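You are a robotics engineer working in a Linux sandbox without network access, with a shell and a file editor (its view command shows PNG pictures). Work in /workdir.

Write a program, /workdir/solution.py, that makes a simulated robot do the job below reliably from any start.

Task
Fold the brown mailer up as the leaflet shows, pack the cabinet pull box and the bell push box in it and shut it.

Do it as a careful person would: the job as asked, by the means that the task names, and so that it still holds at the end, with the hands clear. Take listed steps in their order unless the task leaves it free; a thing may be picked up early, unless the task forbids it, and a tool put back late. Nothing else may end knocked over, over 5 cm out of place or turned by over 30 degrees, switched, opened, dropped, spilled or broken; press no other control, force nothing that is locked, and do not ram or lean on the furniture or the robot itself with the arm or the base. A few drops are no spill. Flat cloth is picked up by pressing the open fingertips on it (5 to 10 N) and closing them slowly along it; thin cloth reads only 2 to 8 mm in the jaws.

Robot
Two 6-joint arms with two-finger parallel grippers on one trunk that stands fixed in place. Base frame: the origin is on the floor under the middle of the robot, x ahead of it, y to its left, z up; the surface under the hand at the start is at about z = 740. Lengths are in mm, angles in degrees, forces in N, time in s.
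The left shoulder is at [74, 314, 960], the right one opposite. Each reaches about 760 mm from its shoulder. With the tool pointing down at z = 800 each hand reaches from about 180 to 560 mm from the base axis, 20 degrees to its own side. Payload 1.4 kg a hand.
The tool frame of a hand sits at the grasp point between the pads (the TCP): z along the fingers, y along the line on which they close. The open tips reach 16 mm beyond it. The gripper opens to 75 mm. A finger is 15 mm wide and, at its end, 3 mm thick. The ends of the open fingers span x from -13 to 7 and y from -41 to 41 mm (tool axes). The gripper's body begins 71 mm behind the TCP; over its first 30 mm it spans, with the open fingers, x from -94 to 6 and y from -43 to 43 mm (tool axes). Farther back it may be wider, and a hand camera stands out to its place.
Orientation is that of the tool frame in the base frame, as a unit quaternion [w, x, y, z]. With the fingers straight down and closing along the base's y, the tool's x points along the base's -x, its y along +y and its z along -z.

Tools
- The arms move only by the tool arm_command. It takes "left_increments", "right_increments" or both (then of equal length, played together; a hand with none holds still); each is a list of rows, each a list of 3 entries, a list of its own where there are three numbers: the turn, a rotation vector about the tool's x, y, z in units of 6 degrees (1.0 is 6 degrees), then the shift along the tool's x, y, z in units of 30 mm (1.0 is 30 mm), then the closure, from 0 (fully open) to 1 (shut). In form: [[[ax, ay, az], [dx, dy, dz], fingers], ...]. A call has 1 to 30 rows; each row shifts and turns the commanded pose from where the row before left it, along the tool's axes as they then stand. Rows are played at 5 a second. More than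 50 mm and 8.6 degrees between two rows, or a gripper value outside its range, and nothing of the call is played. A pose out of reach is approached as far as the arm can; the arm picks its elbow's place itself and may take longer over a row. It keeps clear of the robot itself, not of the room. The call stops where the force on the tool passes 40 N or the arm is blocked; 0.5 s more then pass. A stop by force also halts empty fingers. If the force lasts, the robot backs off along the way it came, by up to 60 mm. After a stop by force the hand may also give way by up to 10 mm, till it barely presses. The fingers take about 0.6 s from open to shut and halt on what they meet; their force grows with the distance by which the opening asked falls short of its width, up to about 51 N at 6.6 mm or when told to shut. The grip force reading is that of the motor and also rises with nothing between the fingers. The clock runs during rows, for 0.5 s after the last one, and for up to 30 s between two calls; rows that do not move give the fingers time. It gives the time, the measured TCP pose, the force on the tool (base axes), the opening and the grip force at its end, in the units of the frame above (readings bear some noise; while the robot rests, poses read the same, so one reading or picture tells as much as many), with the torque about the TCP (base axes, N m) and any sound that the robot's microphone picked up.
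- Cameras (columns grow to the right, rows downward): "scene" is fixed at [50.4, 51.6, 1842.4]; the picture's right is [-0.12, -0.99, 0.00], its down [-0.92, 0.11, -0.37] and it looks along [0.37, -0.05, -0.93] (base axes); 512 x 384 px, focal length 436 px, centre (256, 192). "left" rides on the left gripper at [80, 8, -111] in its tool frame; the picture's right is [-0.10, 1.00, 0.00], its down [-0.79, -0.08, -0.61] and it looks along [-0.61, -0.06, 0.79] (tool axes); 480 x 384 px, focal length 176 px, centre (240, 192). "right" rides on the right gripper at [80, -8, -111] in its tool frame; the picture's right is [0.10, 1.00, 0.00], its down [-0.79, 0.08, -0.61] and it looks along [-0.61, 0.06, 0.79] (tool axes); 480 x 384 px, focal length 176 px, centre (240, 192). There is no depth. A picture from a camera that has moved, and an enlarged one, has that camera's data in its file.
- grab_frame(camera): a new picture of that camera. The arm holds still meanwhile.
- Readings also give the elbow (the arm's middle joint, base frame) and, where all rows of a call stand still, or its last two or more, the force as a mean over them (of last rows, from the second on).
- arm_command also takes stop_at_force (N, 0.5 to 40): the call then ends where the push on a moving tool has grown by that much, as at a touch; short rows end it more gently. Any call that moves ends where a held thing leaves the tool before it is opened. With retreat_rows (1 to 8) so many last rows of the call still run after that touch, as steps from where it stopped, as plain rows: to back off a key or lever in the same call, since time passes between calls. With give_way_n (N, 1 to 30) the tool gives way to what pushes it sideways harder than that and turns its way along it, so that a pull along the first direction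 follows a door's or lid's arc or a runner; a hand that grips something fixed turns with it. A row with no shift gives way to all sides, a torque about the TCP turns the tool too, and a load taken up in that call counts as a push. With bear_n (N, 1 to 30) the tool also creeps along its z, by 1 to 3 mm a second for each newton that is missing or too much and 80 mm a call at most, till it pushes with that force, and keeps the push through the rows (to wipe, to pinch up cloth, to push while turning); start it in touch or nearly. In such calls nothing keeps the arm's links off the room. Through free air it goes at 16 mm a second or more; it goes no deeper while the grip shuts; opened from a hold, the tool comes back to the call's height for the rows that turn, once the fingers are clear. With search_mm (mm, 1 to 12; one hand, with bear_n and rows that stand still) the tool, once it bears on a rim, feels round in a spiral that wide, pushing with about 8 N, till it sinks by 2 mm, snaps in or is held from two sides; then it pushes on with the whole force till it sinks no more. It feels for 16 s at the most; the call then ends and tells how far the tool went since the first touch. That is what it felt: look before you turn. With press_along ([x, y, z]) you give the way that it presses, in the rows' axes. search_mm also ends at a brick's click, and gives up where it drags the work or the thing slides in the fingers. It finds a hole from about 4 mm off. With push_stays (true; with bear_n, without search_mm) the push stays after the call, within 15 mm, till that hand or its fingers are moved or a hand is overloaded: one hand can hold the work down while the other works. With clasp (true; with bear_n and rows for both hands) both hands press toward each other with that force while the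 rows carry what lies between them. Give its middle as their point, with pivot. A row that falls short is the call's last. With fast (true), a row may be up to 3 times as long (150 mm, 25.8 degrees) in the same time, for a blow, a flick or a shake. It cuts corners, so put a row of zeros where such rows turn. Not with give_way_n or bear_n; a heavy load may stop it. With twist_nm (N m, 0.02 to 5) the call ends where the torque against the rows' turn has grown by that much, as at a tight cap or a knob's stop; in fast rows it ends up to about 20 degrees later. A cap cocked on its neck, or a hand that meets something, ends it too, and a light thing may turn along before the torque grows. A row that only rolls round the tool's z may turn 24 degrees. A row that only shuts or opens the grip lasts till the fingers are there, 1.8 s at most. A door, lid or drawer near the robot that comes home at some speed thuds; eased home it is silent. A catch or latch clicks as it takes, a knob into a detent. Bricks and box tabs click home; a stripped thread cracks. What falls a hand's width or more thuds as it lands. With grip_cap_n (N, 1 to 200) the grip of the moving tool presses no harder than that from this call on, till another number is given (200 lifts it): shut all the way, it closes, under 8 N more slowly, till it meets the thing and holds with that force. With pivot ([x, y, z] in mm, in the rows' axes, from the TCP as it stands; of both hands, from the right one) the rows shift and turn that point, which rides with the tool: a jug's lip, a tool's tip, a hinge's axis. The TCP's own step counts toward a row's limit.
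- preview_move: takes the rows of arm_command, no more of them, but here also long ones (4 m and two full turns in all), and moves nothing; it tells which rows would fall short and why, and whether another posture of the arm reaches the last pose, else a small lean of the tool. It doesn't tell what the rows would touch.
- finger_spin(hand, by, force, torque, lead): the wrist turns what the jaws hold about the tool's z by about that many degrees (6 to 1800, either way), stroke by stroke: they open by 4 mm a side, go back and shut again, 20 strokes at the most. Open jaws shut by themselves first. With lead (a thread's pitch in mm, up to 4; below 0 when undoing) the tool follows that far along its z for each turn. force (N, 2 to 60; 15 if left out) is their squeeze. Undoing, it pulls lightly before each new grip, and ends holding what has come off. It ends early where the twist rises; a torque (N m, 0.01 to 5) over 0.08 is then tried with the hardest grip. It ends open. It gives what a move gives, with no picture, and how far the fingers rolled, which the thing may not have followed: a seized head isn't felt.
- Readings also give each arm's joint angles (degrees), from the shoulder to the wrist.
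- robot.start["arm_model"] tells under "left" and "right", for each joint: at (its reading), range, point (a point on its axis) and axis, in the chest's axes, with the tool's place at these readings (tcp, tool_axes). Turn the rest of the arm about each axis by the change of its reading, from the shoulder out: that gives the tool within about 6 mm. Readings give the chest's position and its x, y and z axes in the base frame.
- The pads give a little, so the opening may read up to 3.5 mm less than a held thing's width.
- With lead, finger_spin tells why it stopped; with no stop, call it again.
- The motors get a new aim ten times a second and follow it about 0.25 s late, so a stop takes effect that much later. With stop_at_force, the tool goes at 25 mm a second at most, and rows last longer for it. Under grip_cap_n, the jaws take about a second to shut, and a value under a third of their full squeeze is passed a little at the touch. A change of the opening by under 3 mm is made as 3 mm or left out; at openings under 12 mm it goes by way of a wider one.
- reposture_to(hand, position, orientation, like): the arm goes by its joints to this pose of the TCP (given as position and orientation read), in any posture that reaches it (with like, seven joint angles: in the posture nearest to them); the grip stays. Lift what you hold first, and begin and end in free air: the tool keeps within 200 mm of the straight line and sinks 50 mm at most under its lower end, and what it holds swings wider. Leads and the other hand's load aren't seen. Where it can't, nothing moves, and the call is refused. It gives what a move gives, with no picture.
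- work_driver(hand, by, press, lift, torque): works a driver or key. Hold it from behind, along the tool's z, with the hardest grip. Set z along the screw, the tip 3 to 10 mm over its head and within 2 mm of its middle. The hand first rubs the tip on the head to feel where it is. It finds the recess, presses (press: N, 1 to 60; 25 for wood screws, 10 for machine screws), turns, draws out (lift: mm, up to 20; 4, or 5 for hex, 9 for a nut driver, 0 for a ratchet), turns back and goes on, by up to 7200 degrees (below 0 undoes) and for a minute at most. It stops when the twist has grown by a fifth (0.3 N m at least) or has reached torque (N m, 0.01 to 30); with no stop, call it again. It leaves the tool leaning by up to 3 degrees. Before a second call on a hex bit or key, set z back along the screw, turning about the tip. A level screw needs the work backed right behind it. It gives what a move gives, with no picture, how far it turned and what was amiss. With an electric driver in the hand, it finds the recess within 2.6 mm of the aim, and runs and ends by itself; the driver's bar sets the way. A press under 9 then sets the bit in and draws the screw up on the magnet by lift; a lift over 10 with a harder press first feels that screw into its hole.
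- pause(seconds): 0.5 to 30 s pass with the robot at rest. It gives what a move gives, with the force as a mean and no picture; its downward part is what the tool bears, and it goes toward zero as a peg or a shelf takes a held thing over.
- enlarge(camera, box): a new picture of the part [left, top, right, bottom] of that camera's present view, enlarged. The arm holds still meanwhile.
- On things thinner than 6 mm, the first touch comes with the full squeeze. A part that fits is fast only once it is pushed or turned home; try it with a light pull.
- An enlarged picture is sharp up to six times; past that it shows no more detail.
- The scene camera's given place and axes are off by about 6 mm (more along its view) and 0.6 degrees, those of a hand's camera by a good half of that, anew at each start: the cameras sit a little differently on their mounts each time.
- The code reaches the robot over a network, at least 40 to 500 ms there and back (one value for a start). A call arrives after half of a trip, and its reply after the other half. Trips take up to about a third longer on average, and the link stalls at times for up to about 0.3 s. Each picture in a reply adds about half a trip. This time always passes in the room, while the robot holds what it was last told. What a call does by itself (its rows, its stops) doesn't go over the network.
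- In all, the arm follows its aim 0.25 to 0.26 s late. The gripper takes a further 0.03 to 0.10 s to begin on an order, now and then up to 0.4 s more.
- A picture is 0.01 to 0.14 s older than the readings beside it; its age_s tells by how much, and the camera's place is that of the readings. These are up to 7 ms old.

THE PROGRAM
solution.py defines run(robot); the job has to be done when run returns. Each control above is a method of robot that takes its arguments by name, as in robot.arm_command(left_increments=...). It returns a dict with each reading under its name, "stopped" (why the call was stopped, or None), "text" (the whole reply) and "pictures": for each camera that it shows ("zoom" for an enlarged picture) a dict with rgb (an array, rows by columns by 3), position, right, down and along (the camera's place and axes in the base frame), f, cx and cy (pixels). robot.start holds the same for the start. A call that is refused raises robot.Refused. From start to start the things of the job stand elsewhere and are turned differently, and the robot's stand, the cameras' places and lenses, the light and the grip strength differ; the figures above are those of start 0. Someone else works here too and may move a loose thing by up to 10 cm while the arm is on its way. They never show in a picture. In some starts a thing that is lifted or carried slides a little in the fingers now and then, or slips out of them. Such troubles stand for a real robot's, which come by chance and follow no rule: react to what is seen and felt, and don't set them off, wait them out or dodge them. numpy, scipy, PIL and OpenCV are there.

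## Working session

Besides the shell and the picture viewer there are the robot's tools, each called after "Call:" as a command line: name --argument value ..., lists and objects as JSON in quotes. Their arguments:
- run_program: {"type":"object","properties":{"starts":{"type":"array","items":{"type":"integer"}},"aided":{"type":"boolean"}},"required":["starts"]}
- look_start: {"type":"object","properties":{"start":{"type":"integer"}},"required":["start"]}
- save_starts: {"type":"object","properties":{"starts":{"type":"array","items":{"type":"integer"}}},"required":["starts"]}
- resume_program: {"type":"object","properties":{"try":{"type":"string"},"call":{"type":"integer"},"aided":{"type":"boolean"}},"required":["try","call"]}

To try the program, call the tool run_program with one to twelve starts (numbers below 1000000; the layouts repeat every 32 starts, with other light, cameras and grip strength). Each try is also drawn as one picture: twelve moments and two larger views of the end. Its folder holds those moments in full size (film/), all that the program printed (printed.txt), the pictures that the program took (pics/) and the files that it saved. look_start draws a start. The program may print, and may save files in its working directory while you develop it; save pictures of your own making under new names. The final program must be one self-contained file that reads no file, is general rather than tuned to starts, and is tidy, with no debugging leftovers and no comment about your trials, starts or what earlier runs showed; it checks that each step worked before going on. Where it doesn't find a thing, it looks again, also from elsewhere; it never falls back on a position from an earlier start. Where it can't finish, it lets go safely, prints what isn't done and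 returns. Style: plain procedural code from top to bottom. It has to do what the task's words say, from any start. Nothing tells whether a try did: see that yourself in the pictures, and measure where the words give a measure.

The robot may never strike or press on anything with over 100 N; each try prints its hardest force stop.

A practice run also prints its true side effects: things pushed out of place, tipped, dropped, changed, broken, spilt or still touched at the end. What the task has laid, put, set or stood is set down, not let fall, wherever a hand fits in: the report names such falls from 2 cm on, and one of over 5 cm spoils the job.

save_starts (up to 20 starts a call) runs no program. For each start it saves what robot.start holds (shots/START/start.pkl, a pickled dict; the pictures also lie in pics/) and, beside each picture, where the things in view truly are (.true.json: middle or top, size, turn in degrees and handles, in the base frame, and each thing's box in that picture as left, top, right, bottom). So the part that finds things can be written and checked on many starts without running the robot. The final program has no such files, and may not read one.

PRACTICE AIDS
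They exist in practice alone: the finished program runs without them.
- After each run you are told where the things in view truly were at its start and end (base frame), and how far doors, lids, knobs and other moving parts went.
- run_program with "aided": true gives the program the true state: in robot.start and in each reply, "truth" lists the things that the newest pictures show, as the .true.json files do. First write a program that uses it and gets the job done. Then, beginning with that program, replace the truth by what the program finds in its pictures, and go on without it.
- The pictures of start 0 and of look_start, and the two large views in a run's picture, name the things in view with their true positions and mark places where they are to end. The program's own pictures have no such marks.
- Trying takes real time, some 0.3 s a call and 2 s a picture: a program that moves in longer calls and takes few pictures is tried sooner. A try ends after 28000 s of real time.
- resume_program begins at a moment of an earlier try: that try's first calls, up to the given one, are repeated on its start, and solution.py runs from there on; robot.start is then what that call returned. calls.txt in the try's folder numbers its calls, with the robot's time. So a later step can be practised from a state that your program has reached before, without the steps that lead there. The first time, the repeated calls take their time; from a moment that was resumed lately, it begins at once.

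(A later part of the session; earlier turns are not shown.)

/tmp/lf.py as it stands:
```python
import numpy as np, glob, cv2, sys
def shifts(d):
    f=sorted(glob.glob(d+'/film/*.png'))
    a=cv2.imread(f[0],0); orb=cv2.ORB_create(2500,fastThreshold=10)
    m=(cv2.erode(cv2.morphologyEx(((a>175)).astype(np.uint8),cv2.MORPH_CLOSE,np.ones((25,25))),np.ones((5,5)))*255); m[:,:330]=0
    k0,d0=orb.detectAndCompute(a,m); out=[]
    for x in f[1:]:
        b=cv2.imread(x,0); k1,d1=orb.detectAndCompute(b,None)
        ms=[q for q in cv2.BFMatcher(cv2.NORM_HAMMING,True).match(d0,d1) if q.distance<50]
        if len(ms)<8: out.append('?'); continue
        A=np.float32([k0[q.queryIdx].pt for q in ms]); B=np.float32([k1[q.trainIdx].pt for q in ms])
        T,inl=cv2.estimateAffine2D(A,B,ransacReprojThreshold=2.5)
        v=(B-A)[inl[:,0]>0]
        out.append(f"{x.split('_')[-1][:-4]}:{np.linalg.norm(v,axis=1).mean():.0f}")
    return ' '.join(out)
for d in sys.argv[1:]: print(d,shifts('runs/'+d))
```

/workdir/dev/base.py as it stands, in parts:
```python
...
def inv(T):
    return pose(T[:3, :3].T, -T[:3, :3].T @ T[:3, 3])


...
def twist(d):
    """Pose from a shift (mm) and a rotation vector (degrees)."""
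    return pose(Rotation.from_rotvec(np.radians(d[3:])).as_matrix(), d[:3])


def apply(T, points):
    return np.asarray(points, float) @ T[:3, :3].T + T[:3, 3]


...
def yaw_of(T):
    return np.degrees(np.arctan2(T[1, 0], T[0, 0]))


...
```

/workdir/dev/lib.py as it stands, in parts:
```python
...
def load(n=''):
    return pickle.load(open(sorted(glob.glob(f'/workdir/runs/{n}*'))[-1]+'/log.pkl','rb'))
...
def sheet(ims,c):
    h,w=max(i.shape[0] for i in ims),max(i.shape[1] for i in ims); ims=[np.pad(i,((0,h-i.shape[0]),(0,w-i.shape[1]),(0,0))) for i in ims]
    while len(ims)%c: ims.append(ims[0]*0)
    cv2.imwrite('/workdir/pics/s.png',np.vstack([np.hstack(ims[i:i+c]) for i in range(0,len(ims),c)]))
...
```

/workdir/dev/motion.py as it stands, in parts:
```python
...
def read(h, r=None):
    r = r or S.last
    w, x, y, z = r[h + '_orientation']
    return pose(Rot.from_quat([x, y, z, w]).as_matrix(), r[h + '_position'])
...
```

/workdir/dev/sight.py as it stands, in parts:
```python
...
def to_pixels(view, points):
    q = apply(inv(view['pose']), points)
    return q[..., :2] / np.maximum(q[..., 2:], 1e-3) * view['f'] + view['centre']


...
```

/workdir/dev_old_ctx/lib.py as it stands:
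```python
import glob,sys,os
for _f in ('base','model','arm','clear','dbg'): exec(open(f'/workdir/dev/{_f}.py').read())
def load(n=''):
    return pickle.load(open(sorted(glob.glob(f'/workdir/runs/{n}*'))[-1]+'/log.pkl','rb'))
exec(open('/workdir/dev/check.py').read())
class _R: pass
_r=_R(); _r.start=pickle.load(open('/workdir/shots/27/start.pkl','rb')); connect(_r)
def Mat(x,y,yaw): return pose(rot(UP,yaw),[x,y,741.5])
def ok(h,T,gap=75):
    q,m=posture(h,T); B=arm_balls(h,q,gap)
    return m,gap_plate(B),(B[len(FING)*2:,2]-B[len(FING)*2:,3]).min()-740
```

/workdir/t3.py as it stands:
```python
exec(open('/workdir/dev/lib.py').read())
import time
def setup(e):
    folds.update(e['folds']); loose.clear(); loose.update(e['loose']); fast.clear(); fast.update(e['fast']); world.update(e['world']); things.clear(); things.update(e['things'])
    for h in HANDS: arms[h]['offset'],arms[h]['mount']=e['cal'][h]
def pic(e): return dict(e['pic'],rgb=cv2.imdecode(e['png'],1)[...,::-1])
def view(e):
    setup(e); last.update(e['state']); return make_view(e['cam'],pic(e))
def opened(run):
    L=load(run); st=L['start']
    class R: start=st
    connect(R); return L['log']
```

View /tmp/f.png

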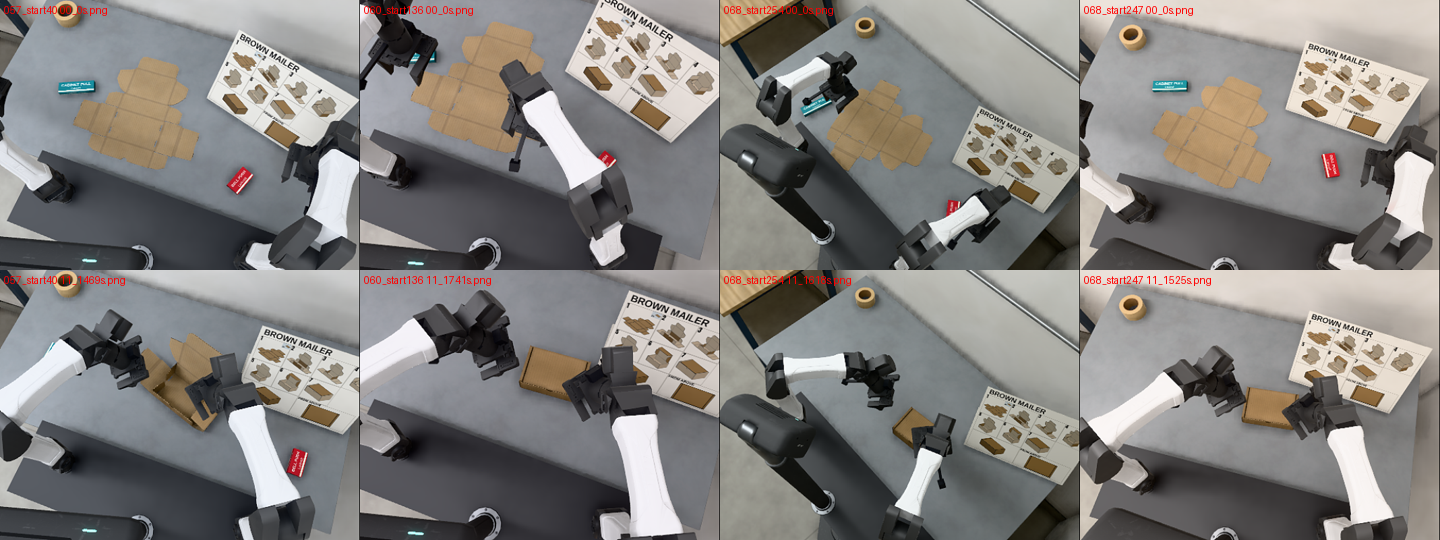

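```bash
cd /workdir && sed -n 470,725p dev/job.py
```

```text
                check_way('right', 26)
    move({'right': at('right', slant(138, 59), [50, -14, 17])}, step=6, push={'right': -15 * UP}, rest=40)
    show('right', 'pressed')
    move({'right': at('right', slant(138, 56), [50, -45, 46])}, step=10, push={'right': 0 * UP})
    move({'right': [at('right', slant(138, 55), p) for p in ([50, -85, 46], [60, -110, 90])]}, step=15)
    let_go('left')
    folds.update({'front': 88, 'left front ear': -25, 'right front ear': -25})


def wing_grip(a, bend=None, depth=114):
    """The left hand's hold on the lid's wing while the back wall stands at angle a."""
    if bend is None:
        bend = np.interp(a, [0, 30, 60, 90, 115, 145], [30, 25, 15, -5, -22, -36])
    F = panel_frames({'back': a, 'right wing': bend})['right wing']
    heading = np.interp(world['flat'][1, 3], [110, 182], [191, 195])
    return at('left', F[:3, :3] @ slant(heading, 0), apply(F, [depth, 192, 0]))


def raise_back():
    """Takes the lid by its wing and swings it with the back wall far over the floor, so that they stay up."""
    start = folds['back'] * (folds['back'] > 12)
    if not stands_at('flat', 3):
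        return bring_to('flat') if folds['front'] > 60 else drag_blank()
    if not start and folds['left wing'] < 6:
        return prise('left', 'left wing', (87.1, 190), (1, 0), 57.1, (0, -1), 34)
    hold('right', slant(146, 50, 60), 52, -8)
    grip = wing_grip(start, folds['left wing'] if start else None)
    before = shifted(grip, own('left', [42, 0, 0]))
    approach('left', shifted(before, 60 * UP), 0.62, check=False)
    move({'left': shifted(before, 6 * UP)}, step=15, rest=1)
    settle('left')
    move({'left': [before, grip]}, step=6, rest=1)
    pinch('left', "the lid's wing")
    for a in range(17, 90, 14):
        if a - 7 > start:
            normal = own('left', [0, -np.sin(np.radians(a)), np.cos(np.radians(a))])
            move({'left': [wing_grip(a - 7), wing_grip(a)]}, step=14, turn=4, push={'left': normal * crease_torque(a) / 80})
    show('left', 'upright')
    move({'left': aim('left')}, push={'left': -6 * UP})
    folds['back'] = 90
    let_go('right', 30)
    move({'right': at('right', slant(146, 50, 60), [135, -35, 90])}, step=20)
    swing({'right': rest_pose('right')})
    move({'left': [wing_grip(a) for a in np.arange(95.5, 149, 6.5)]}, step=10, turn=4, rest=10)
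    show('left', 'over')
    move({'left': [wing_grip(a) for a in (135, 120, 105, 90, 78)]}, step=14, turn=4, push={'left': -2 * UP})
    ease('left')
    move({'left': aim('left')}, grip=0.3, rest=2)
    move({'left': wing_grip(78, None, 175)}, step=15)
    folds.update({'back': 70, 'left wing': 0})


def front_grip(hand, lift=0, frame=None):
    F = panel_frames({'front': folds['front']})['front']
    return at(hand, F[:3, :3] @ axes([-0.4, 1, 0], x=[1, 0, 0]), apply(F, [55, -HALF_Y - 42 - lift, 0]), frame=frame)


def front_margin(hand, goal):
    """Degrees that the joints have to spare when the hand brings the mailer to the goal."""
    return min(posture(hand, front_grip(hand, lift, M))[1] for M in (world['M'], goal) for lift in (0, 70))


def take_front(hand, goal):
    """Pinches the front wall and slides the mailer by it to the goal."""
    if front_margin(hand, goal) < min(6, front_margin(OTHER[hand], goal) - 3):
        take_front(OTHER[hand], goal)
        leave_front(OTHER[hand])
        look()
    approach(hand, front_grip(hand, 70), 0.45)
    move({hand: front_grip(hand)}, step=15, rest=1)
    settle(hand)
    pinch(hand, 'the front wall')
    start, way = world['M'], []
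    if max(apart(start, goal) / np.array([8, 3])) > 1:
        for s in np.linspace(0, 1, 7)[1:]:
            world['M'] = pose(between(start, goal, s)[:3, :3], between(start, goal, s * s)[:3, 3])
            way.append(front_grip(hand))
        move({hand: way}, step=15, turn=4, rest=1)


def lean_front(hand, angle, force=12):
    """Holds the mailer down by its front wall, which stands at the given angle."""
    folds['front'] = angle
    along = own(hand, [0, np.cos(np.radians(angle)), -np.sin(np.radians(angle))])
    move({hand: aim(hand)}, push={hand: -force / 2 * UP})
    move({hand: front_grip(hand)}, step=6, turn=4, push={hand: force * along}, rest=1)
    show(hand, 'lean')
    follow(hand, front_grip(hand))
    move({hand: front_grip(hand)})


def follow(hand, grip):
    """Moves the believed place of the mailer by as much as the hand that grips it is off its grip."""
    world['M'] = shifted(world['M'], (apply(tool_pose(hand), TIP) - apply(grip, TIP)) * [1, 1, 0])


def leave_front(hand):
    ease(hand)
    move({hand: aim(hand)}, grip=0.5, rest=2)
    move({hand: front_grip(hand, 80)}, step=20)


def bring_to(place):
    hand = 'right' if yaw_of(world['M']) > -95 else 'left'
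    take_front(hand, world[place])
    lean_front(hand, 87)
    leave_front(hand)


# ---------------------------------------------------------------- ears and sides
def fold_ear(hand, wall):
    """Sweeps an ear round till it lies against its wall, so that it springs back square."""
    back, turned = wall == 'back', 0.7 * (-90 - yaw_of(world[hand]))
    rests = folds[f'{hand} {wall} ear']

    def spot(e, out=0, up=0):
        if back:
            pushed = min(folds[wall] + (18 if rests < 10 else 4), 77)
            stands = np.interp(e, [-20, 25, 90, 135, 175], np.minimum([folds[wall], 77, 77, 65, 54], pushed))
            reach, height = np.interp(e, [20, 66, 130], [45, 41, 40]), np.interp(e, [-22, 20, 130], [27, 24, 26])
            R = slant(*(np.interp(e, [40, 130], v) for v in ([160, 120 + turned], [45, 50], [90, 107])))
        else:
            stands, reach, height = folds[wall], 40, -30
            R = slant(np.interp(e, [-20, 40], [170, 150]) + turned, 60, np.interp(e, [-20, 60], [20, 90]))
        F = panel_frames({wall: stands, f'right {wall} ear': e})[f'right {wall} ear']
        return at(hand, R, apply(F, [94.9 + reach + out, np.sign(height) * HALF_Y + height, -5]) + up * UP), own(hand, F[:3, 2])
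    first = min(30, rests) - 22
    approach(hand, spot(first, 32, 30)[0] if back else spot(first, 5, 80)[0], 1, check=False)
    move({hand: spot(first)[0]}, step=15)
    show(hand, 'behind')
    for e in range(33 * int(first > -15), 166, 33):
        force = (2.6 if back else 1.6) * (e > rests + 20)
        move({hand: [spot(e - 16)[0], spot(e)[0]]}, step=10, turn=5, push={hand: spot(e)[1] * force})
        settle(hand, within=7, tries=2, most=4)
        show(hand, f'ear {e}')
    move({hand: spot(175)[0]}, step=5, rest=10)
    show(hand, wall + ' ear')
    arms[hand]['trim'] = np.zeros(6)
    move({hand: [spot(130)[0], spot(100)[0], spot(70)[0]]}, step=12, push={hand: 0 * UP})
    move({hand: spot(70, 0, 70)[0]}, step=20)
    folds[f'{hand} {wall} ear'] = 92


def open_ears(hand):
    return [wall for wall in ('back', 'front') if folds[f'{hand} {wall} ear'] < 80]


def fold_ears(hand):
    """Folds a side's ears in while the other hand holds the mailer by its front wall."""
    holder, walls = OTHER[hand], open_ears(hand)
    take_front(holder, world[hand])
    for wall in walls:
        lean_front(holder, 90 if wall == 'back' else 74)
        fold_ear(hand, wall)
    swing({hand: rest_pose(hand)})
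    lean_front(holder, 87)
    leave_front(holder)


def side_home(hand):
    return folds[hand + ' outer'] > 80


def hold_back_ear(hand):
    """Takes a back ear between the fingers and presses it down, which stands the back wall upright."""
    def grip(wall, ear, up=0):
        F = panel_frames({'back': wall, 'right back ear': ear})['right back ear']
        R = F[:3, :3] @ panel_frames({'back': 90, 'right back ear': 90})['right back ear'][:3, :3].T
        return at(hand, R @ slant(90, 42, 0), apply(F, [94.9 + 38, HALF_Y + 30, 0]) + up * UP)
    wall, ear = folds['back'], folds[hand + ' back ear']
    approach(hand, grip(wall, ear, 70), 0.5)
    move({hand: grip(wall, ear)}, step=15, rest=1)
    settle(hand)
    pinch(hand, 'the ear')
    move({hand: aim(hand)}, push={hand: -5 * UP})
    move({hand: grip(89, 90)}, step=4, turn=3, push={hand: -10 * UP})
    bear_down(hand, 15)
    show(hand, 'upright')
    folds.update({'back': 90, hand + ' back ear': 90})


def side_frame(outer, top=0, inner=0):
    return panel_frames({'right outer': outer, 'right top': top, 'right inner': inner})['right inner']


def over_side(dip, tilt=22):
    """Tool pointing inward and down at a side, leaning away from the lid."""
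    return slant(180, dip) @ rot([0, 1, 0], -tilt)


def lift_side(hand):
    """Tips the mailer up by its front wall, slides a finger under a side and lifts that, so that it stays half way up."""
    def under(outer, reach, off):
        F = side_frame(outer, 3, 2)
        return at(hand, over_side(33, 0), apply(F, [172 + reach, -30, -off])), own(hand, F[:3, 2])
    holder = OTHER[hand]
    take_front(holder, world[hand])
    move({holder: front_grip(holder, 32)}, step=8, rest=1)
    show(holder, 'tipped')
    slide_under(hand, over_side(33, 0), (256, -30), (218, -30), 4)
    move({hand: under(10, 46, 14)[0], holder: front_grip(holder)}, step=6, rest=1)
    lean_front(holder, 87)
    for *way, force in ((25, 46, 9, 1.5), (50, 44, 4, 1.5), (74, 42, 3, 1.5), (40, 46, 6, 0), (32, 86, 16, 0)):
        T, normal = under(*way)
        move({hand: T}, step=10, push={hand: normal * force}, rest=1)
        show(hand, f'lift {way}')
    folds[hand + ' outer'] = 34
    swing({hand: rest_pose(hand)})
    leave_front(holder)


def stand_side(hand, y, tilt):
    """Stands a curled side upright by its outer wall, with one finger behind that and the other over the curl."""
    rests = folds[hand + ' outer']
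    for k, outer in enumerate((rests - 14, rests, (rests + 90) / 2, 89)):
        R = over_side(max(25, outer - 45), np.interp(outer, [30, 80], [20, tilt]))
        F = panel_frames({'right outer': outer})['right outer']
        lower = np.array([1.5, -np.sign(R[2, 1] - R[0, 1]) * 75 / 2, 15])
        T = at(hand, R, apply(F, [HALF_X + np.interp(outer, [50, 90], [46, 38]), y, -3]), lower)
        if k == 0:
            approach(hand, shifted(T, -45 * T[:3, 2]), 0, check=False)
            arms[hand]['tip'] = lower * [1, SIDE[hand], 1]
        move({hand: T}, step=8, turn=3, push={hand: own(hand, F[:3, 2]) * 0.7 * k}, rest=1)
        show(hand, f'stand {outer:.0f}', arms[hand]['tip'])


def roll_side(hand, y, tilt):
    """Rolls a side over the ears between the open fingers, at Y = y, and squeezes it together."""
    def place(outer, top, inner, reach, dip, clear):
        tip = apply(side_frame(outer, top, inner), [172 + reach, y, -3])
        R = over_side(dip, np.interp(outer, [30, 80], [20, tilt]))
        inside = apply(inv(side_frame(outer)), tip)[2]
        gap = min(75, (inside + clear) / np.cos(np.radians(outer - dip)))
        upper = np.array([1.5, np.sign(R[2, 1] - R[0, 1]) * gap / 2, 15])
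        return at(hand, R, tip, upper), gap, upper * [1, SIDE[hand], 1]
    rests = [folds[f'{hand} {part}'] for part in ('outer', 'top', 'inner')]
    # the three creases' angles, the fingertip's distance from the last, the tool's dip, the room in the jaws, the push
    ways = [(89, 97, 14, 40, 58, 4, 4), (88, 98, 38, 44, 72, 4, 3), (87, 97, 56, 46, 82, 3, 2), (87, 95, 68, 44, 90, 3, 0)]
    if rests[1] + rests[2] > 40:
        stand_side(hand, y, tilt)
        ways = [(90, 78, 10, 42, 48, 1, 2.5)] + [(*way[:5], 1, way[6]) for way in ways]
    else:
        T, gap, _ = place(rests[0] - 12, *rests[1:], 46, 33, 28)
        approach(hand, T, 1 - gap / 75, check=False)
        ways = [(rests[0] + 6, 2, 2, 46, 33, 30, 1.5), (62, 4, 3, 44, 33, 40, 1.5), (80, 5, 4, 40, 33, 40, 2),
                (90, 14, 9, 38, 33, 26, 4.5), (90, 42, 8, 38, 34, 10, 4), (90, 72, 8, 38, 40, 5, 3.5)] + ways
        ways = [(*np.maximum(way[:3], rests), *way[3:]) for way in ways]
    for *way, force in ways:
        T, gap, arms[hand]['tip'] = place(*way)
        move({hand: T}, step=8, turn=3, gap=gap, push={hand: own(hand, side_frame(*way[:3])[:3, 2]) * force}, rest=1)
        show(hand, f'roll {np.round(way[:3])}', arms[hand]['tip'])
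        check_way(hand, 28)
    arms[hand]['tip'], deep = TIP, astride_side(hand, 13, y, tilt)
    move({hand: aim(hand)}, gap=32, rest=1)
    move({hand: shifted(deep, own(hand, [-6, 0, 0]))}, step=5, rest=1)
    move({hand: deep}, step=1.5, gap=12, rest=1)
```

```bash
cd /workdir && for r in 060_start136 057_start40 058_start72 059_start104 061_start168 061_start190; do echo "== $r"; grep -n "leaflet\|places" runs/$r/trace.txt; awk '/^\[raise the back wall/{p=1} p{print} /^\[fold the left ears/{exit}' runs/$r/trace.txt | grep -v "^    \. " | cut -c1-170 | head -16; done
```

```text
== 060_start136
1:   leaflet [ 618. -222.] -106 1.01
3:   leaflet [ 606. -226.] -105 0.47
7:   places [(406.0, 182.0, -48), (430.0, 55.0, -106), (433.0, 6.0, -93)]
[raise the back wall @219 t=448 cpu=18]
   !! out of reach left [332. 281. 866.] 2 [ -25.    2.  146.   29.   26. -118.]
   !! out of reach left [323. 272. 860.] 3 [ -22.   -3.  152.   23.   29. -118.]
look #66 0.78 414,178,-48 back=74 front=94.6 LFE=-45 RFE=-43
[square the mailer up @252 t=516 cpu=19]
look #69 0.73 435,58,-106 back=72 front=93.0 LFE=-44 LW=-3 RFE=-44
look #72 0.67 437,57,-106 back=71 front=85.8 LFE=-43 LW=-4 RFE=-44
[fold the right ears in @286 t=571 cpu=25]
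look #75 0.71 445,60,-105 back=63 front=85.8 LFE=-35 LW=-3 RBE=16 RFE=98 RI=3
[fold the right ears in @340 t=665 cpu=29]
look #78 0.73 433,55,-106 back=55 front=86.1 LFE=-35 LW=-3 RBE=99 RFE=98 RI=3
[fold the left ears in @375 t=726 cpu=31]
== 057_start40
1:   leaflet [ 616. -246.] -106 0.99
3:   leaflet [ 605. -229.] -105 0.49
7:   places [(406.0, 182.0, -48), (430.0, 55.0, -106), (433.0, 6.0, -93)]
[raise the back wall @216 t=428 cpu=23]
  >> stopped in row 7 (right hand): the arm was blocked (hand on something outside); the commanded pose is now the measured one
   HITCH stopped in row 7 (right hand): the arm was blocked (hand on something outside); the commanded pose is now the measured one
look #65 0.87 417,177,-49 front=95.1 LFE=-44 LW=19 RFE=-43
[raise the back wall @232 t=451 cpu=24]
look #68 0.80 432,175,-46 back=74 front=94.1 LFE=-45 RFE=-43
[square the mailer up @265 t=516 cpu=25]
   !! out of reach right [432.  93. 798.] 19 [ 44.  75.  27.  78.  68. -90.]
   !! out of reach right [417.  91. 798.] 11 [ 45.  78.  20.  82.  68. -78.]
look #71 0.69 433,59,-107 back=70 front=87.4 LFE=-43 LW=-3 RFE=-43
[fold the right ears in @282 t=546 cpu=26]
look #74 0.76 431,63,-107 back=55 front=86.3 LFE=-34 LW=-3 RBE=98 RFE=97
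[fold the left ears in @335 t=631 cpu=28]
== 058_start72
1:   leaflet [ 556. -399.] -68 0.54
3:   leaflet [ 606. -229.] -104 0.53
7:   places [(406.0, 182.0, -48), (430.0, 55.0, -106), (433.0, 6.0, -93)]
[raise the back wall @252 t=498 cpu=25]
   !! out of reach right [475. 148. 761.] 37 [38. 92.  7. 59. 55.  3.]
   !! out of reach right [475. 148. 754.] 33 [38. 90. 12. 55. 55.  4.]
   !! out of reach right [515.  71. 843.] 41 [30. 85.  3. 76. 52. -7.]
look #68 0.78 458,196,-41 back=74 front=82.6 LFE=-44 RFE=-42
[square the mailer up @285 t=568 cpu=27]
look #71 0.63 439,62,-105 back=71 front=80.7 LFE=-41 RFE=-35
   glance right 129 265 [3.1 0.1]
look #74 0.64 436,51,-106 back=71 front=86.2 LFE=-40 RFE=-35
[fold the right ears in @317 t=622 cpu=31]
look #77 0.72 439,53,-106 back=55 front=86.8 LFE=-35 RBE=95 RFE=97
[fold the left ears in @370 t=710 cpu=33]
== 059_start104
1:   leaflet [ 608. -247.] -108 1.11
3:   leaflet [ 609. -226.] -105 0.53
7:   places [(406.0, 182.0, -48), (430.0, 55.0, -106), (433.0, 6.0, -93)]
== 061_start168
1:   leaflet [ 611. -246.] -106 1.09
3:   leaflet [ 615. -225.] -104 0.5
7:   places [(406.0, 182.0, -48), (430.0, 55.0, -106), (433.0, 6.0, -93)]
[raise the back wall @220 t=429 cpu=19]
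   !! out of reach left [334. 284. 866.] 3 [ -26.    3.  146.   29.   26. -118.]
   !! out of reach left [325. 275. 860.] 4 [ -23.   -2.  151.   23.   29. -118.]
   !! out of reach left [317. 267. 853.] 2 [ -20.   -7.  157.   16.   33. -118.]
   !! out of reach left [316. 266. 853.] 2 [ -19.   -7.  157.   16.   34. -118.]
   !! out of reach left [336. 286. 868.] 2 [ -26.    4.  145.   30.   25. -118.]
look #65 0.78 416,184,-48 back=74 front=94.7 LFE=-45 LW=-3 RFE=-39
[square the mailer up @253 t=494 cpu=21]
look #68 0.70 439,56,-106 back=71 front=93.0 LFE=-44 LW=-3 RFE=-40
   glance right 123 252 [3.6 0.1]
look #71 0.65 443,55,-107 back=70 front=85.2 LFE=-43 LW=-4 RFE=-40
[fold the right ears in @283 t=544 cpu=29]
look #74 0.68 428,60,-106 back=56 front=85.3 LFE=-34 LW=-3 RBE=98 RFE=97
[fold the left ears in @339 t=638 cpu=32]
== 061_start190
1:   leaflet [ 734. -348.] -73 0.59
3:   leaflet [ 694. -272.] -74 0.65
7:   places [(409.0, 128.0, -54), (430.0, 10.0, -90), (442.0, 10.0, -92)]
[raise the back wall @229 t=413 cpu=20]
look #68 0.78 417,118,-50 back=73 front=94.3 LFE=-44 RFE=-42
[square the mailer up @262 t=476 cpu=21]
look #71 0.77 434,11,-89 back=72 front=92.4 LFE=-43 RFE=-42
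look #74 0.80 437,8,-89 back=71 front=85.6 LFE=-42 LW=-3 RFE=-41
[fold the right ears in @294 t=524 cpu=23]
look #77 0.79 439,15,-88 back=55 front=85.1 LFE=-36 RBE=94 RFE=97
[fold the left ears in @349 t=608 cpu=24]
```

```bash
cd /workdir; cp /tmp/lf.py lf.py; cp dev/job.py dev/job_068.py; cp dev/sight.py dev/sight_068.py; grep -ln "leaflets.json" *.py dev/*.py; cat dev/lib.py; cat dev/model.py | sed -n 1,108p
```

```text
dry.py
import glob,sys,os
NO_TRACE=1
for _f in ('base','model','arm','clear','sight','dbg'): exec(open(f'/workdir/dev/{_f}.py').read())
def load(n=''):
    return pickle.load(open(sorted(glob.glob(f'/workdir/runs/{n}*'))[-1]+'/log.pkl','rb'))
exec(open('/workdir/dev/check.py').read())
class _R: pass
_r=_R(); _r.start=pickle.load(open('/workdir/shots/27/start.pkl','rb')); connect(_r)
def Mat(x,y,yaw): return pose(rot(UP,yaw),[x,y,741.5])
def ok(h,T,gap=75):
    q,m=posture(h,T); B=arm_balls(h,q,gap)
    return m,gap_plate(B),(B[len(FING)*2:,2]-B[len(FING)*2:,3]).min()-740

def replay(e):
    last.update(e['state']); return make_view(e['cam'],e['pic'])
def overlay(view,pic,M,ang,scale=1):
    im=cv2.resize(pic['rgb'][...,::-1].copy(),None,fx=scale,fy=scale); e=match_edges(view,panel_poses(M,ang),4)
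    for uv,o,s,w in zip(e['uv'],e['outer'],e['strength']*np.exp(-(e['off']/4)**2),e['weight']):
        if w>0: cv2.circle(im,tuple(np.round((uv+.5)*scale-.5).astype(int).tolist()),1,((0,255,0) if o else (255,255,0)) if s>.4 else (0,0,255),-1)
    return im
def sheet(ims,c):
    h,w=max(i.shape[0] for i in ims),max(i.shape[1] for i in ims); ims=[np.pad(i,((0,h-i.shape[0]),(0,w-i.shape[1]),(0,0))) for i in ims]
    while len(ims)%c: ims.append(ims[0]*0)
    cv2.imwrite('/workdir/pics/s.png',np.vstack([np.hstack(ims[i:i+c]) for i in range(0,len(ims),c)]))
def shot(s):
    import json
    st=pickle.load(open(f'/workdir/shots/{s}/start.pkl','rb')); T={}
    for f in glob.glob(f'/workdir/shots/{s}/pics/*.true.json'):
        for t in json.load(open(f))['things']: T[t['name']]=t
    return st,T

# ---------------------------------------------------------------- the mailer's shape
# Mailer frame: origin in the middle of the floor (mid thickness), X along its length,
# Y toward the lid, Z up.  Outlines are given for the flat blank.
CARD = 3.0
HALF_X, HALF_Y = 98.2, 61.5


def mirrored(points, sx=1, sy=1):
    return [(sx * x, sy * y) for x, y in points]


def make_panels():
    """name -> (parent, point on the hinge, hinge axis, outline); positive angles fold up."""
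    ear = [(94.9, 64.2), (148, 64.6), (151.6, 68), (151.6, 110), (126.7, 123.8), (94.9, 125.8)]
    wing = [(87.1, 130.2), (100, 133.5), (113, 141), (129, 158), (144.2, 181.3), (144.2, 220.2), (87.1, 240.5)]
    corner = [(59.1 + 23 * np.cos(a), 284.8 + 23 * np.sin(a)) for a in np.radians([0, 22, 45, 68, 90])]
    notch = [(10.5 * np.cos(a), -127.7 + 10.5 * np.sin(a)) for a in np.radians([180, 135, 90, 45, 0])]
    front = [(-94.9, -127.7)] + notch + [(94.9, -127.7), (94.9, -HALF_Y), (-94.9, -HALF_Y)]
    flap = [(82.1, 247.6)] + corner
    panels = {
        'floor': (None, (0, 0), (1, 0), [(-HALF_X, -HALF_Y), (HALF_X, -HALF_Y), (HALF_X, HALF_Y), (-HALF_X, HALF_Y)]),
        'front': ('floor', (0, -HALF_Y), (-1, 0), front),
        'back': ('floor', (0, HALF_Y), (1, 0), [(-94.9, HALF_Y), (94.9, HALF_Y), (94.9, 128.3), (-94.9, 128.3)]),
        'lid': ('back', (0, 128.3), (1, 0), [(-87.1, 128.3), (87.1, 128.3), (87.1, 247.6), (-87.1, 247.6)]),
        'flap': ('lid', (0, 247.6), (1, 0), flap + mirrored(flap, -1)[::-1]),
    }
    for side, s in (('left', -1), ('right', 1)):
        for name, parent, x, outline in (
                ('front ear', 'front', 94.9, mirrored(ear, 1, -1)[::-1]),
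                ('back ear', 'back', 94.9, ear),
                ('wing', 'lid', 87.1, wing),
                ('outer', 'floor', HALF_X, [(HALF_X, -62.3), (165.2, -62.3), (165.2, 62.3), (HALF_X, 62.3)]),
                ('top', side + ' outer', 165.2, [(165.2, -59), (172, -58.7), (172, 58.7), (165.2, 59)]),
                ('inner', side + ' top', 172, [(172, -58.7), (235.8, -55.5), (235.8, 55.5), (172, 58.7)])):
            panels[side + ' ' + name] = (parent, (s * x, 0), (0, -s), mirrored(outline, s)[::s])
    return {k: (p, np.array([*at, 0.0]), np.array([*ax, 0.0]), np.array(o, float)) for k, (p, at, ax, o) in panels.items()}


PANELS = make_panels()
HINGES = [k for k in PANELS if k != 'floor']


def panel_frames(angles):
    """Pose of each panel in the mailer frame; it maps flat coordinates to folded ones."""
    frames = {'floor': np.eye(4)}
    for name in HINGES:
        parent, at, axis, _ = PANELS[name]
        R = rot(axis, angles.get(name, 0.0))
        frames[name] = frames[parent] @ pose(R, at - R @ at)
    return frames


def make_cover():
    """Panel number at each square millimetre of the flat blank, -1 beside it."""
    cover = np.full((640, 640), -1, np.int32)
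    for k, panel in enumerate(PANELS.values()):
        cv2.fillPoly(cover, [np.round((panel[3] + 320) * 8).astype(np.int32)], k, shift=3)
    return cover


def make_rim(spacing=5.0):
    """Points along the edges of all panels: panel number, flat place, outward normal."""
    rim = []
    for k, (_, _, _, outline) in enumerate(PANELS.values()):
        for a, b in zip(outline, np.roll(outline, -1, 0)):
            n = int(np.linalg.norm(b - a) / spacing)
            x, y = unit(b - a)
            rim += [[k, *(a + s * (b - a)), 0, y, -x, 0] for s in (np.arange(n) + 0.5) / max(n, 1)]
    rim = np.array(rim)
    return rim[:, 0].astype(int), rim[:, 1:4], rim[:, 4:7]


def carried_by(hinge, panel):
    return panel is not None and (panel == hinge or carried_by(hinge, PANELS[panel][0]))


COVER = make_cover()
RIM_PANEL, RIM_AT, RIM_OUT = make_rim()
CARRIES = np.array([[carried_by(hinge, panel) for hinge in HINGES] for panel in PANELS])


def panel_poses(M, angles):
    return M @ np.array(list(panel_frames(angles).values()))


def placed(poses, panel, points):
    """Flat points, each on its own panel, where the panels' poses put them."""
    return np.einsum('nij,nj->ni', poses[panel, :3, :3], points) + poses[panel, :3, 3]


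def surface(angles, spacing=22):
    """Points spread over the card, in the mailer frame."""
    y, x = np.nonzero(COVER[::spacing, ::spacing] >= 0)
    flat = np.c_[x, y, 0 * x] * spacing - [320, 320, 0]
    return placed(panel_poses(np.eye(4), angles), COVER[y * spacing, x * spacing], flat)


def first_hit(poses, eye, points):
    """The panel that each ray from the eye through a point meets first (-1 for none), and how far along it."""
    R, origin = poses[:, :3, :3], poses[:, :3, 3]
    start = np.einsum('kji,kj->ki', R, eye - origin)[:, None]
    ray = (points - eye) @ R
    far = -start[..., 2] / (ray[..., 2] + 1e-9)
    x, y = (np.clip(start[..., i] + far * ray[..., i] + 320.5, 0, 639).astype(int) for i in (0, 1))
    far[(COVER[y, x] != np.arange(len(poses))[:, None]) | (far < 0)] = np.inf
    nearest = far.min(0)
    return np.where(np.isfinite(nearest), far.argmin(0), -1), nearest
```

```bash
cd /workdir && python3 - <<'P'
import json,glob,re
L=json.load(open('dev/leaflets.json'))
import numpy as np
rows={}
for f in sorted(glob.glob('runs/0[56]*/trace.txt')):
    s=int(re.search(r'start(\d+)',f).group(1)); m=re.findall(r'leaflet \[\s*(-?\d+)\.\s+(-?\d+)\.\] (-?\d+) ([\d.]+)',open(f).read())
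    if len(m)>=2: rows.setdefault(s%32,[]).append((f[5:8],s,[float(v) for v in m[-1]]))
def corner(x,y,a):
    c,s=np.cos(np.radians(a)),np.sin(np.radians(a)); return np.round([x-210*c+97*s,y-210*s-97*c]).astype(int).tolist()
for k in sorted(rows): print(k,'json',L[str(k)],corner(*L[str(k)]),' | ',' '.join(f"{corner(*r[2][:3])}{r[2][2]:.0f}" for r in rows[k]))
P
```

```text
0 json [711.0, -363.0, -86] [600, -160]  |  [552, -141]-82 [559, -140]-84
1 json [810.0, -287.0, -102] [759, -61]  |  [750, -120]-111
2 json [723.0, -272.0, -97] [652, -52]  |  [632, -47]-94 [638, -44]-95 [634, -46]-94 [642, -43]-95
3 json [699.0, -218.0, -96] [624, 1]  |  [611, 10]-93
5 json [691.0, -282.0, -103] [644, -56]  |  [639, -44]-102 [637, -46]-101 [641, -46]-102 [641, -44]-102 [641, -47]-102
6 json [753.0, -470.0, -91] [660, -258]  |  [629, -255]-88 [619, -255]-87
7 json [675.0, -356.0, -81] [546, -164]  |  [551, -172]-79 [552, -168]-79
8 json [597.0, -255.0, -107] [566, -26]  |  [568, 3]-105 [566, -1]-105 [563, -2]-104 [570, 2]-105 [567, 2]-105 [572, 2]-104
9 json [712.0, -279.0, -93] [626, -64]  |  [611, -27]-90 [605, -30]-90
10 json [710.0, -446.0, -90] [613, -236]  |  [610, -302]-89 [609, -305]-90 [603, -303]-89
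12 json [722.0, -305.0, -98] [655, -84]  |  [639, -60]-96 [640, -62]-96 [637, -58]-96 [638, -58]-96 [636, -56]-96
16 json [648.0, -426.0, -94] [566, -210]  |  [523, -216]-93
17 json [699.0, -417.0, -92] [609, -204]  |  [605, -192]-92 [600, -192]-92 [602, -191]-92
19 json [678.0, -455.0, -74] [527, -280]  |  [506, -264]-73 [527, -270]-74 [499, -258]-72 [503, -268]-71 [510, -268]-73 [511, -265]-73
23 json [669.0, -270.0, -96] [594, -51]  |  [569, -41]-93 [573, -38]-93
24 json [704.0, -390.0, -88] [600, -184]  |  [589, -207]-89 [588, -204]-89 [590, -203]-89 [588, -205]-89 [588, -207]-88
27 json [748.0, -394.0, -92] [658, -181]  |  [643, -184]-88 [651, -186]-89
29 json [671.0, -393.0, -105] [632, -165]  |  [622, -149]-103 [624, -148]-103
30 json [672.0, -224.0, -77] [530, -41]  |  [540, -100]-73 [540, -98]-73 [538, -96]-73 [541, -102]-74 [539, -99]-74 [543, -97]-74
31 json [647.0, -322.0, -78] [508, -137]  |  [498, -143]-76 [499, -141]-77 [499, -143]-77 [497, -140]-78
```

```bash
cd /workdir && cat > /tmp/ov.py <<'P'
exec(open('/workdir/t3.py').read())
import sys
def draw(e,T):
    v=view(e); im=pic(e)['rgb'][...,::-1].copy()
    foot=apply(T,[(-210,-97,0),(210,-97,0),(210,97,0),(-210,97,0)]); F=T@twist([0,-20,133,-29.5,0,0]); face=apply(F,[(-210,0,-153),(210,0,-153),(210,0,153),(-210,0,153)])
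    for P,c in ((foot,(0,0,255)),(face,(0,255,0))):
        pts=np.vstack([np.linspace(a,b,30) for a,b in zip(P,np.roll(P,-1,0))]); q=apply(inv(v['pose']),pts); uv=to_pixels(v,pts)
        for p,z in zip(uv,q[:,2]):
            if z>20 and np.abs(p).max()<2000: cv2.circle(im,tuple(int(x) for x in p.round()),1,c,-1)
    return cv2.resize(im,(400,320))
ims=[]
for run in sys.argv[1:]:
    log=opened(run); T=[e for e in log if 'foot' in e['things']][20]['things']['foot'][0]
    k=[i for i,e in enumerate(log) if e['cam']=='scene']; i=k[-1] if k[-1]<40 else k[1]
    print(run,k,[e['cam'] for e in log[i:i+5]],T[:2,3],yaw_of(T))
    ims+=[draw(log[i+j],T) for j in (0,2,3,4)]
sheet(ims,4)
P
python3 /tmp/ov.py 061_start168 061_start190 060_start151
```

```text
061_start168 [0, 13] ['scene', 'left', 'right', 'left', 'right'] [ 615. -225.] -103.85344541826903
061_start190 [0, 13] ['scene', 'left', 'right', 'left', 'right'] [ 694.4 -272.4] -73.80619050562012
060_start151 [0, 13] ['scene', 'left', 'right', 'left', 'right'] [ 658.6 -252.6] -92.83108557594053
```

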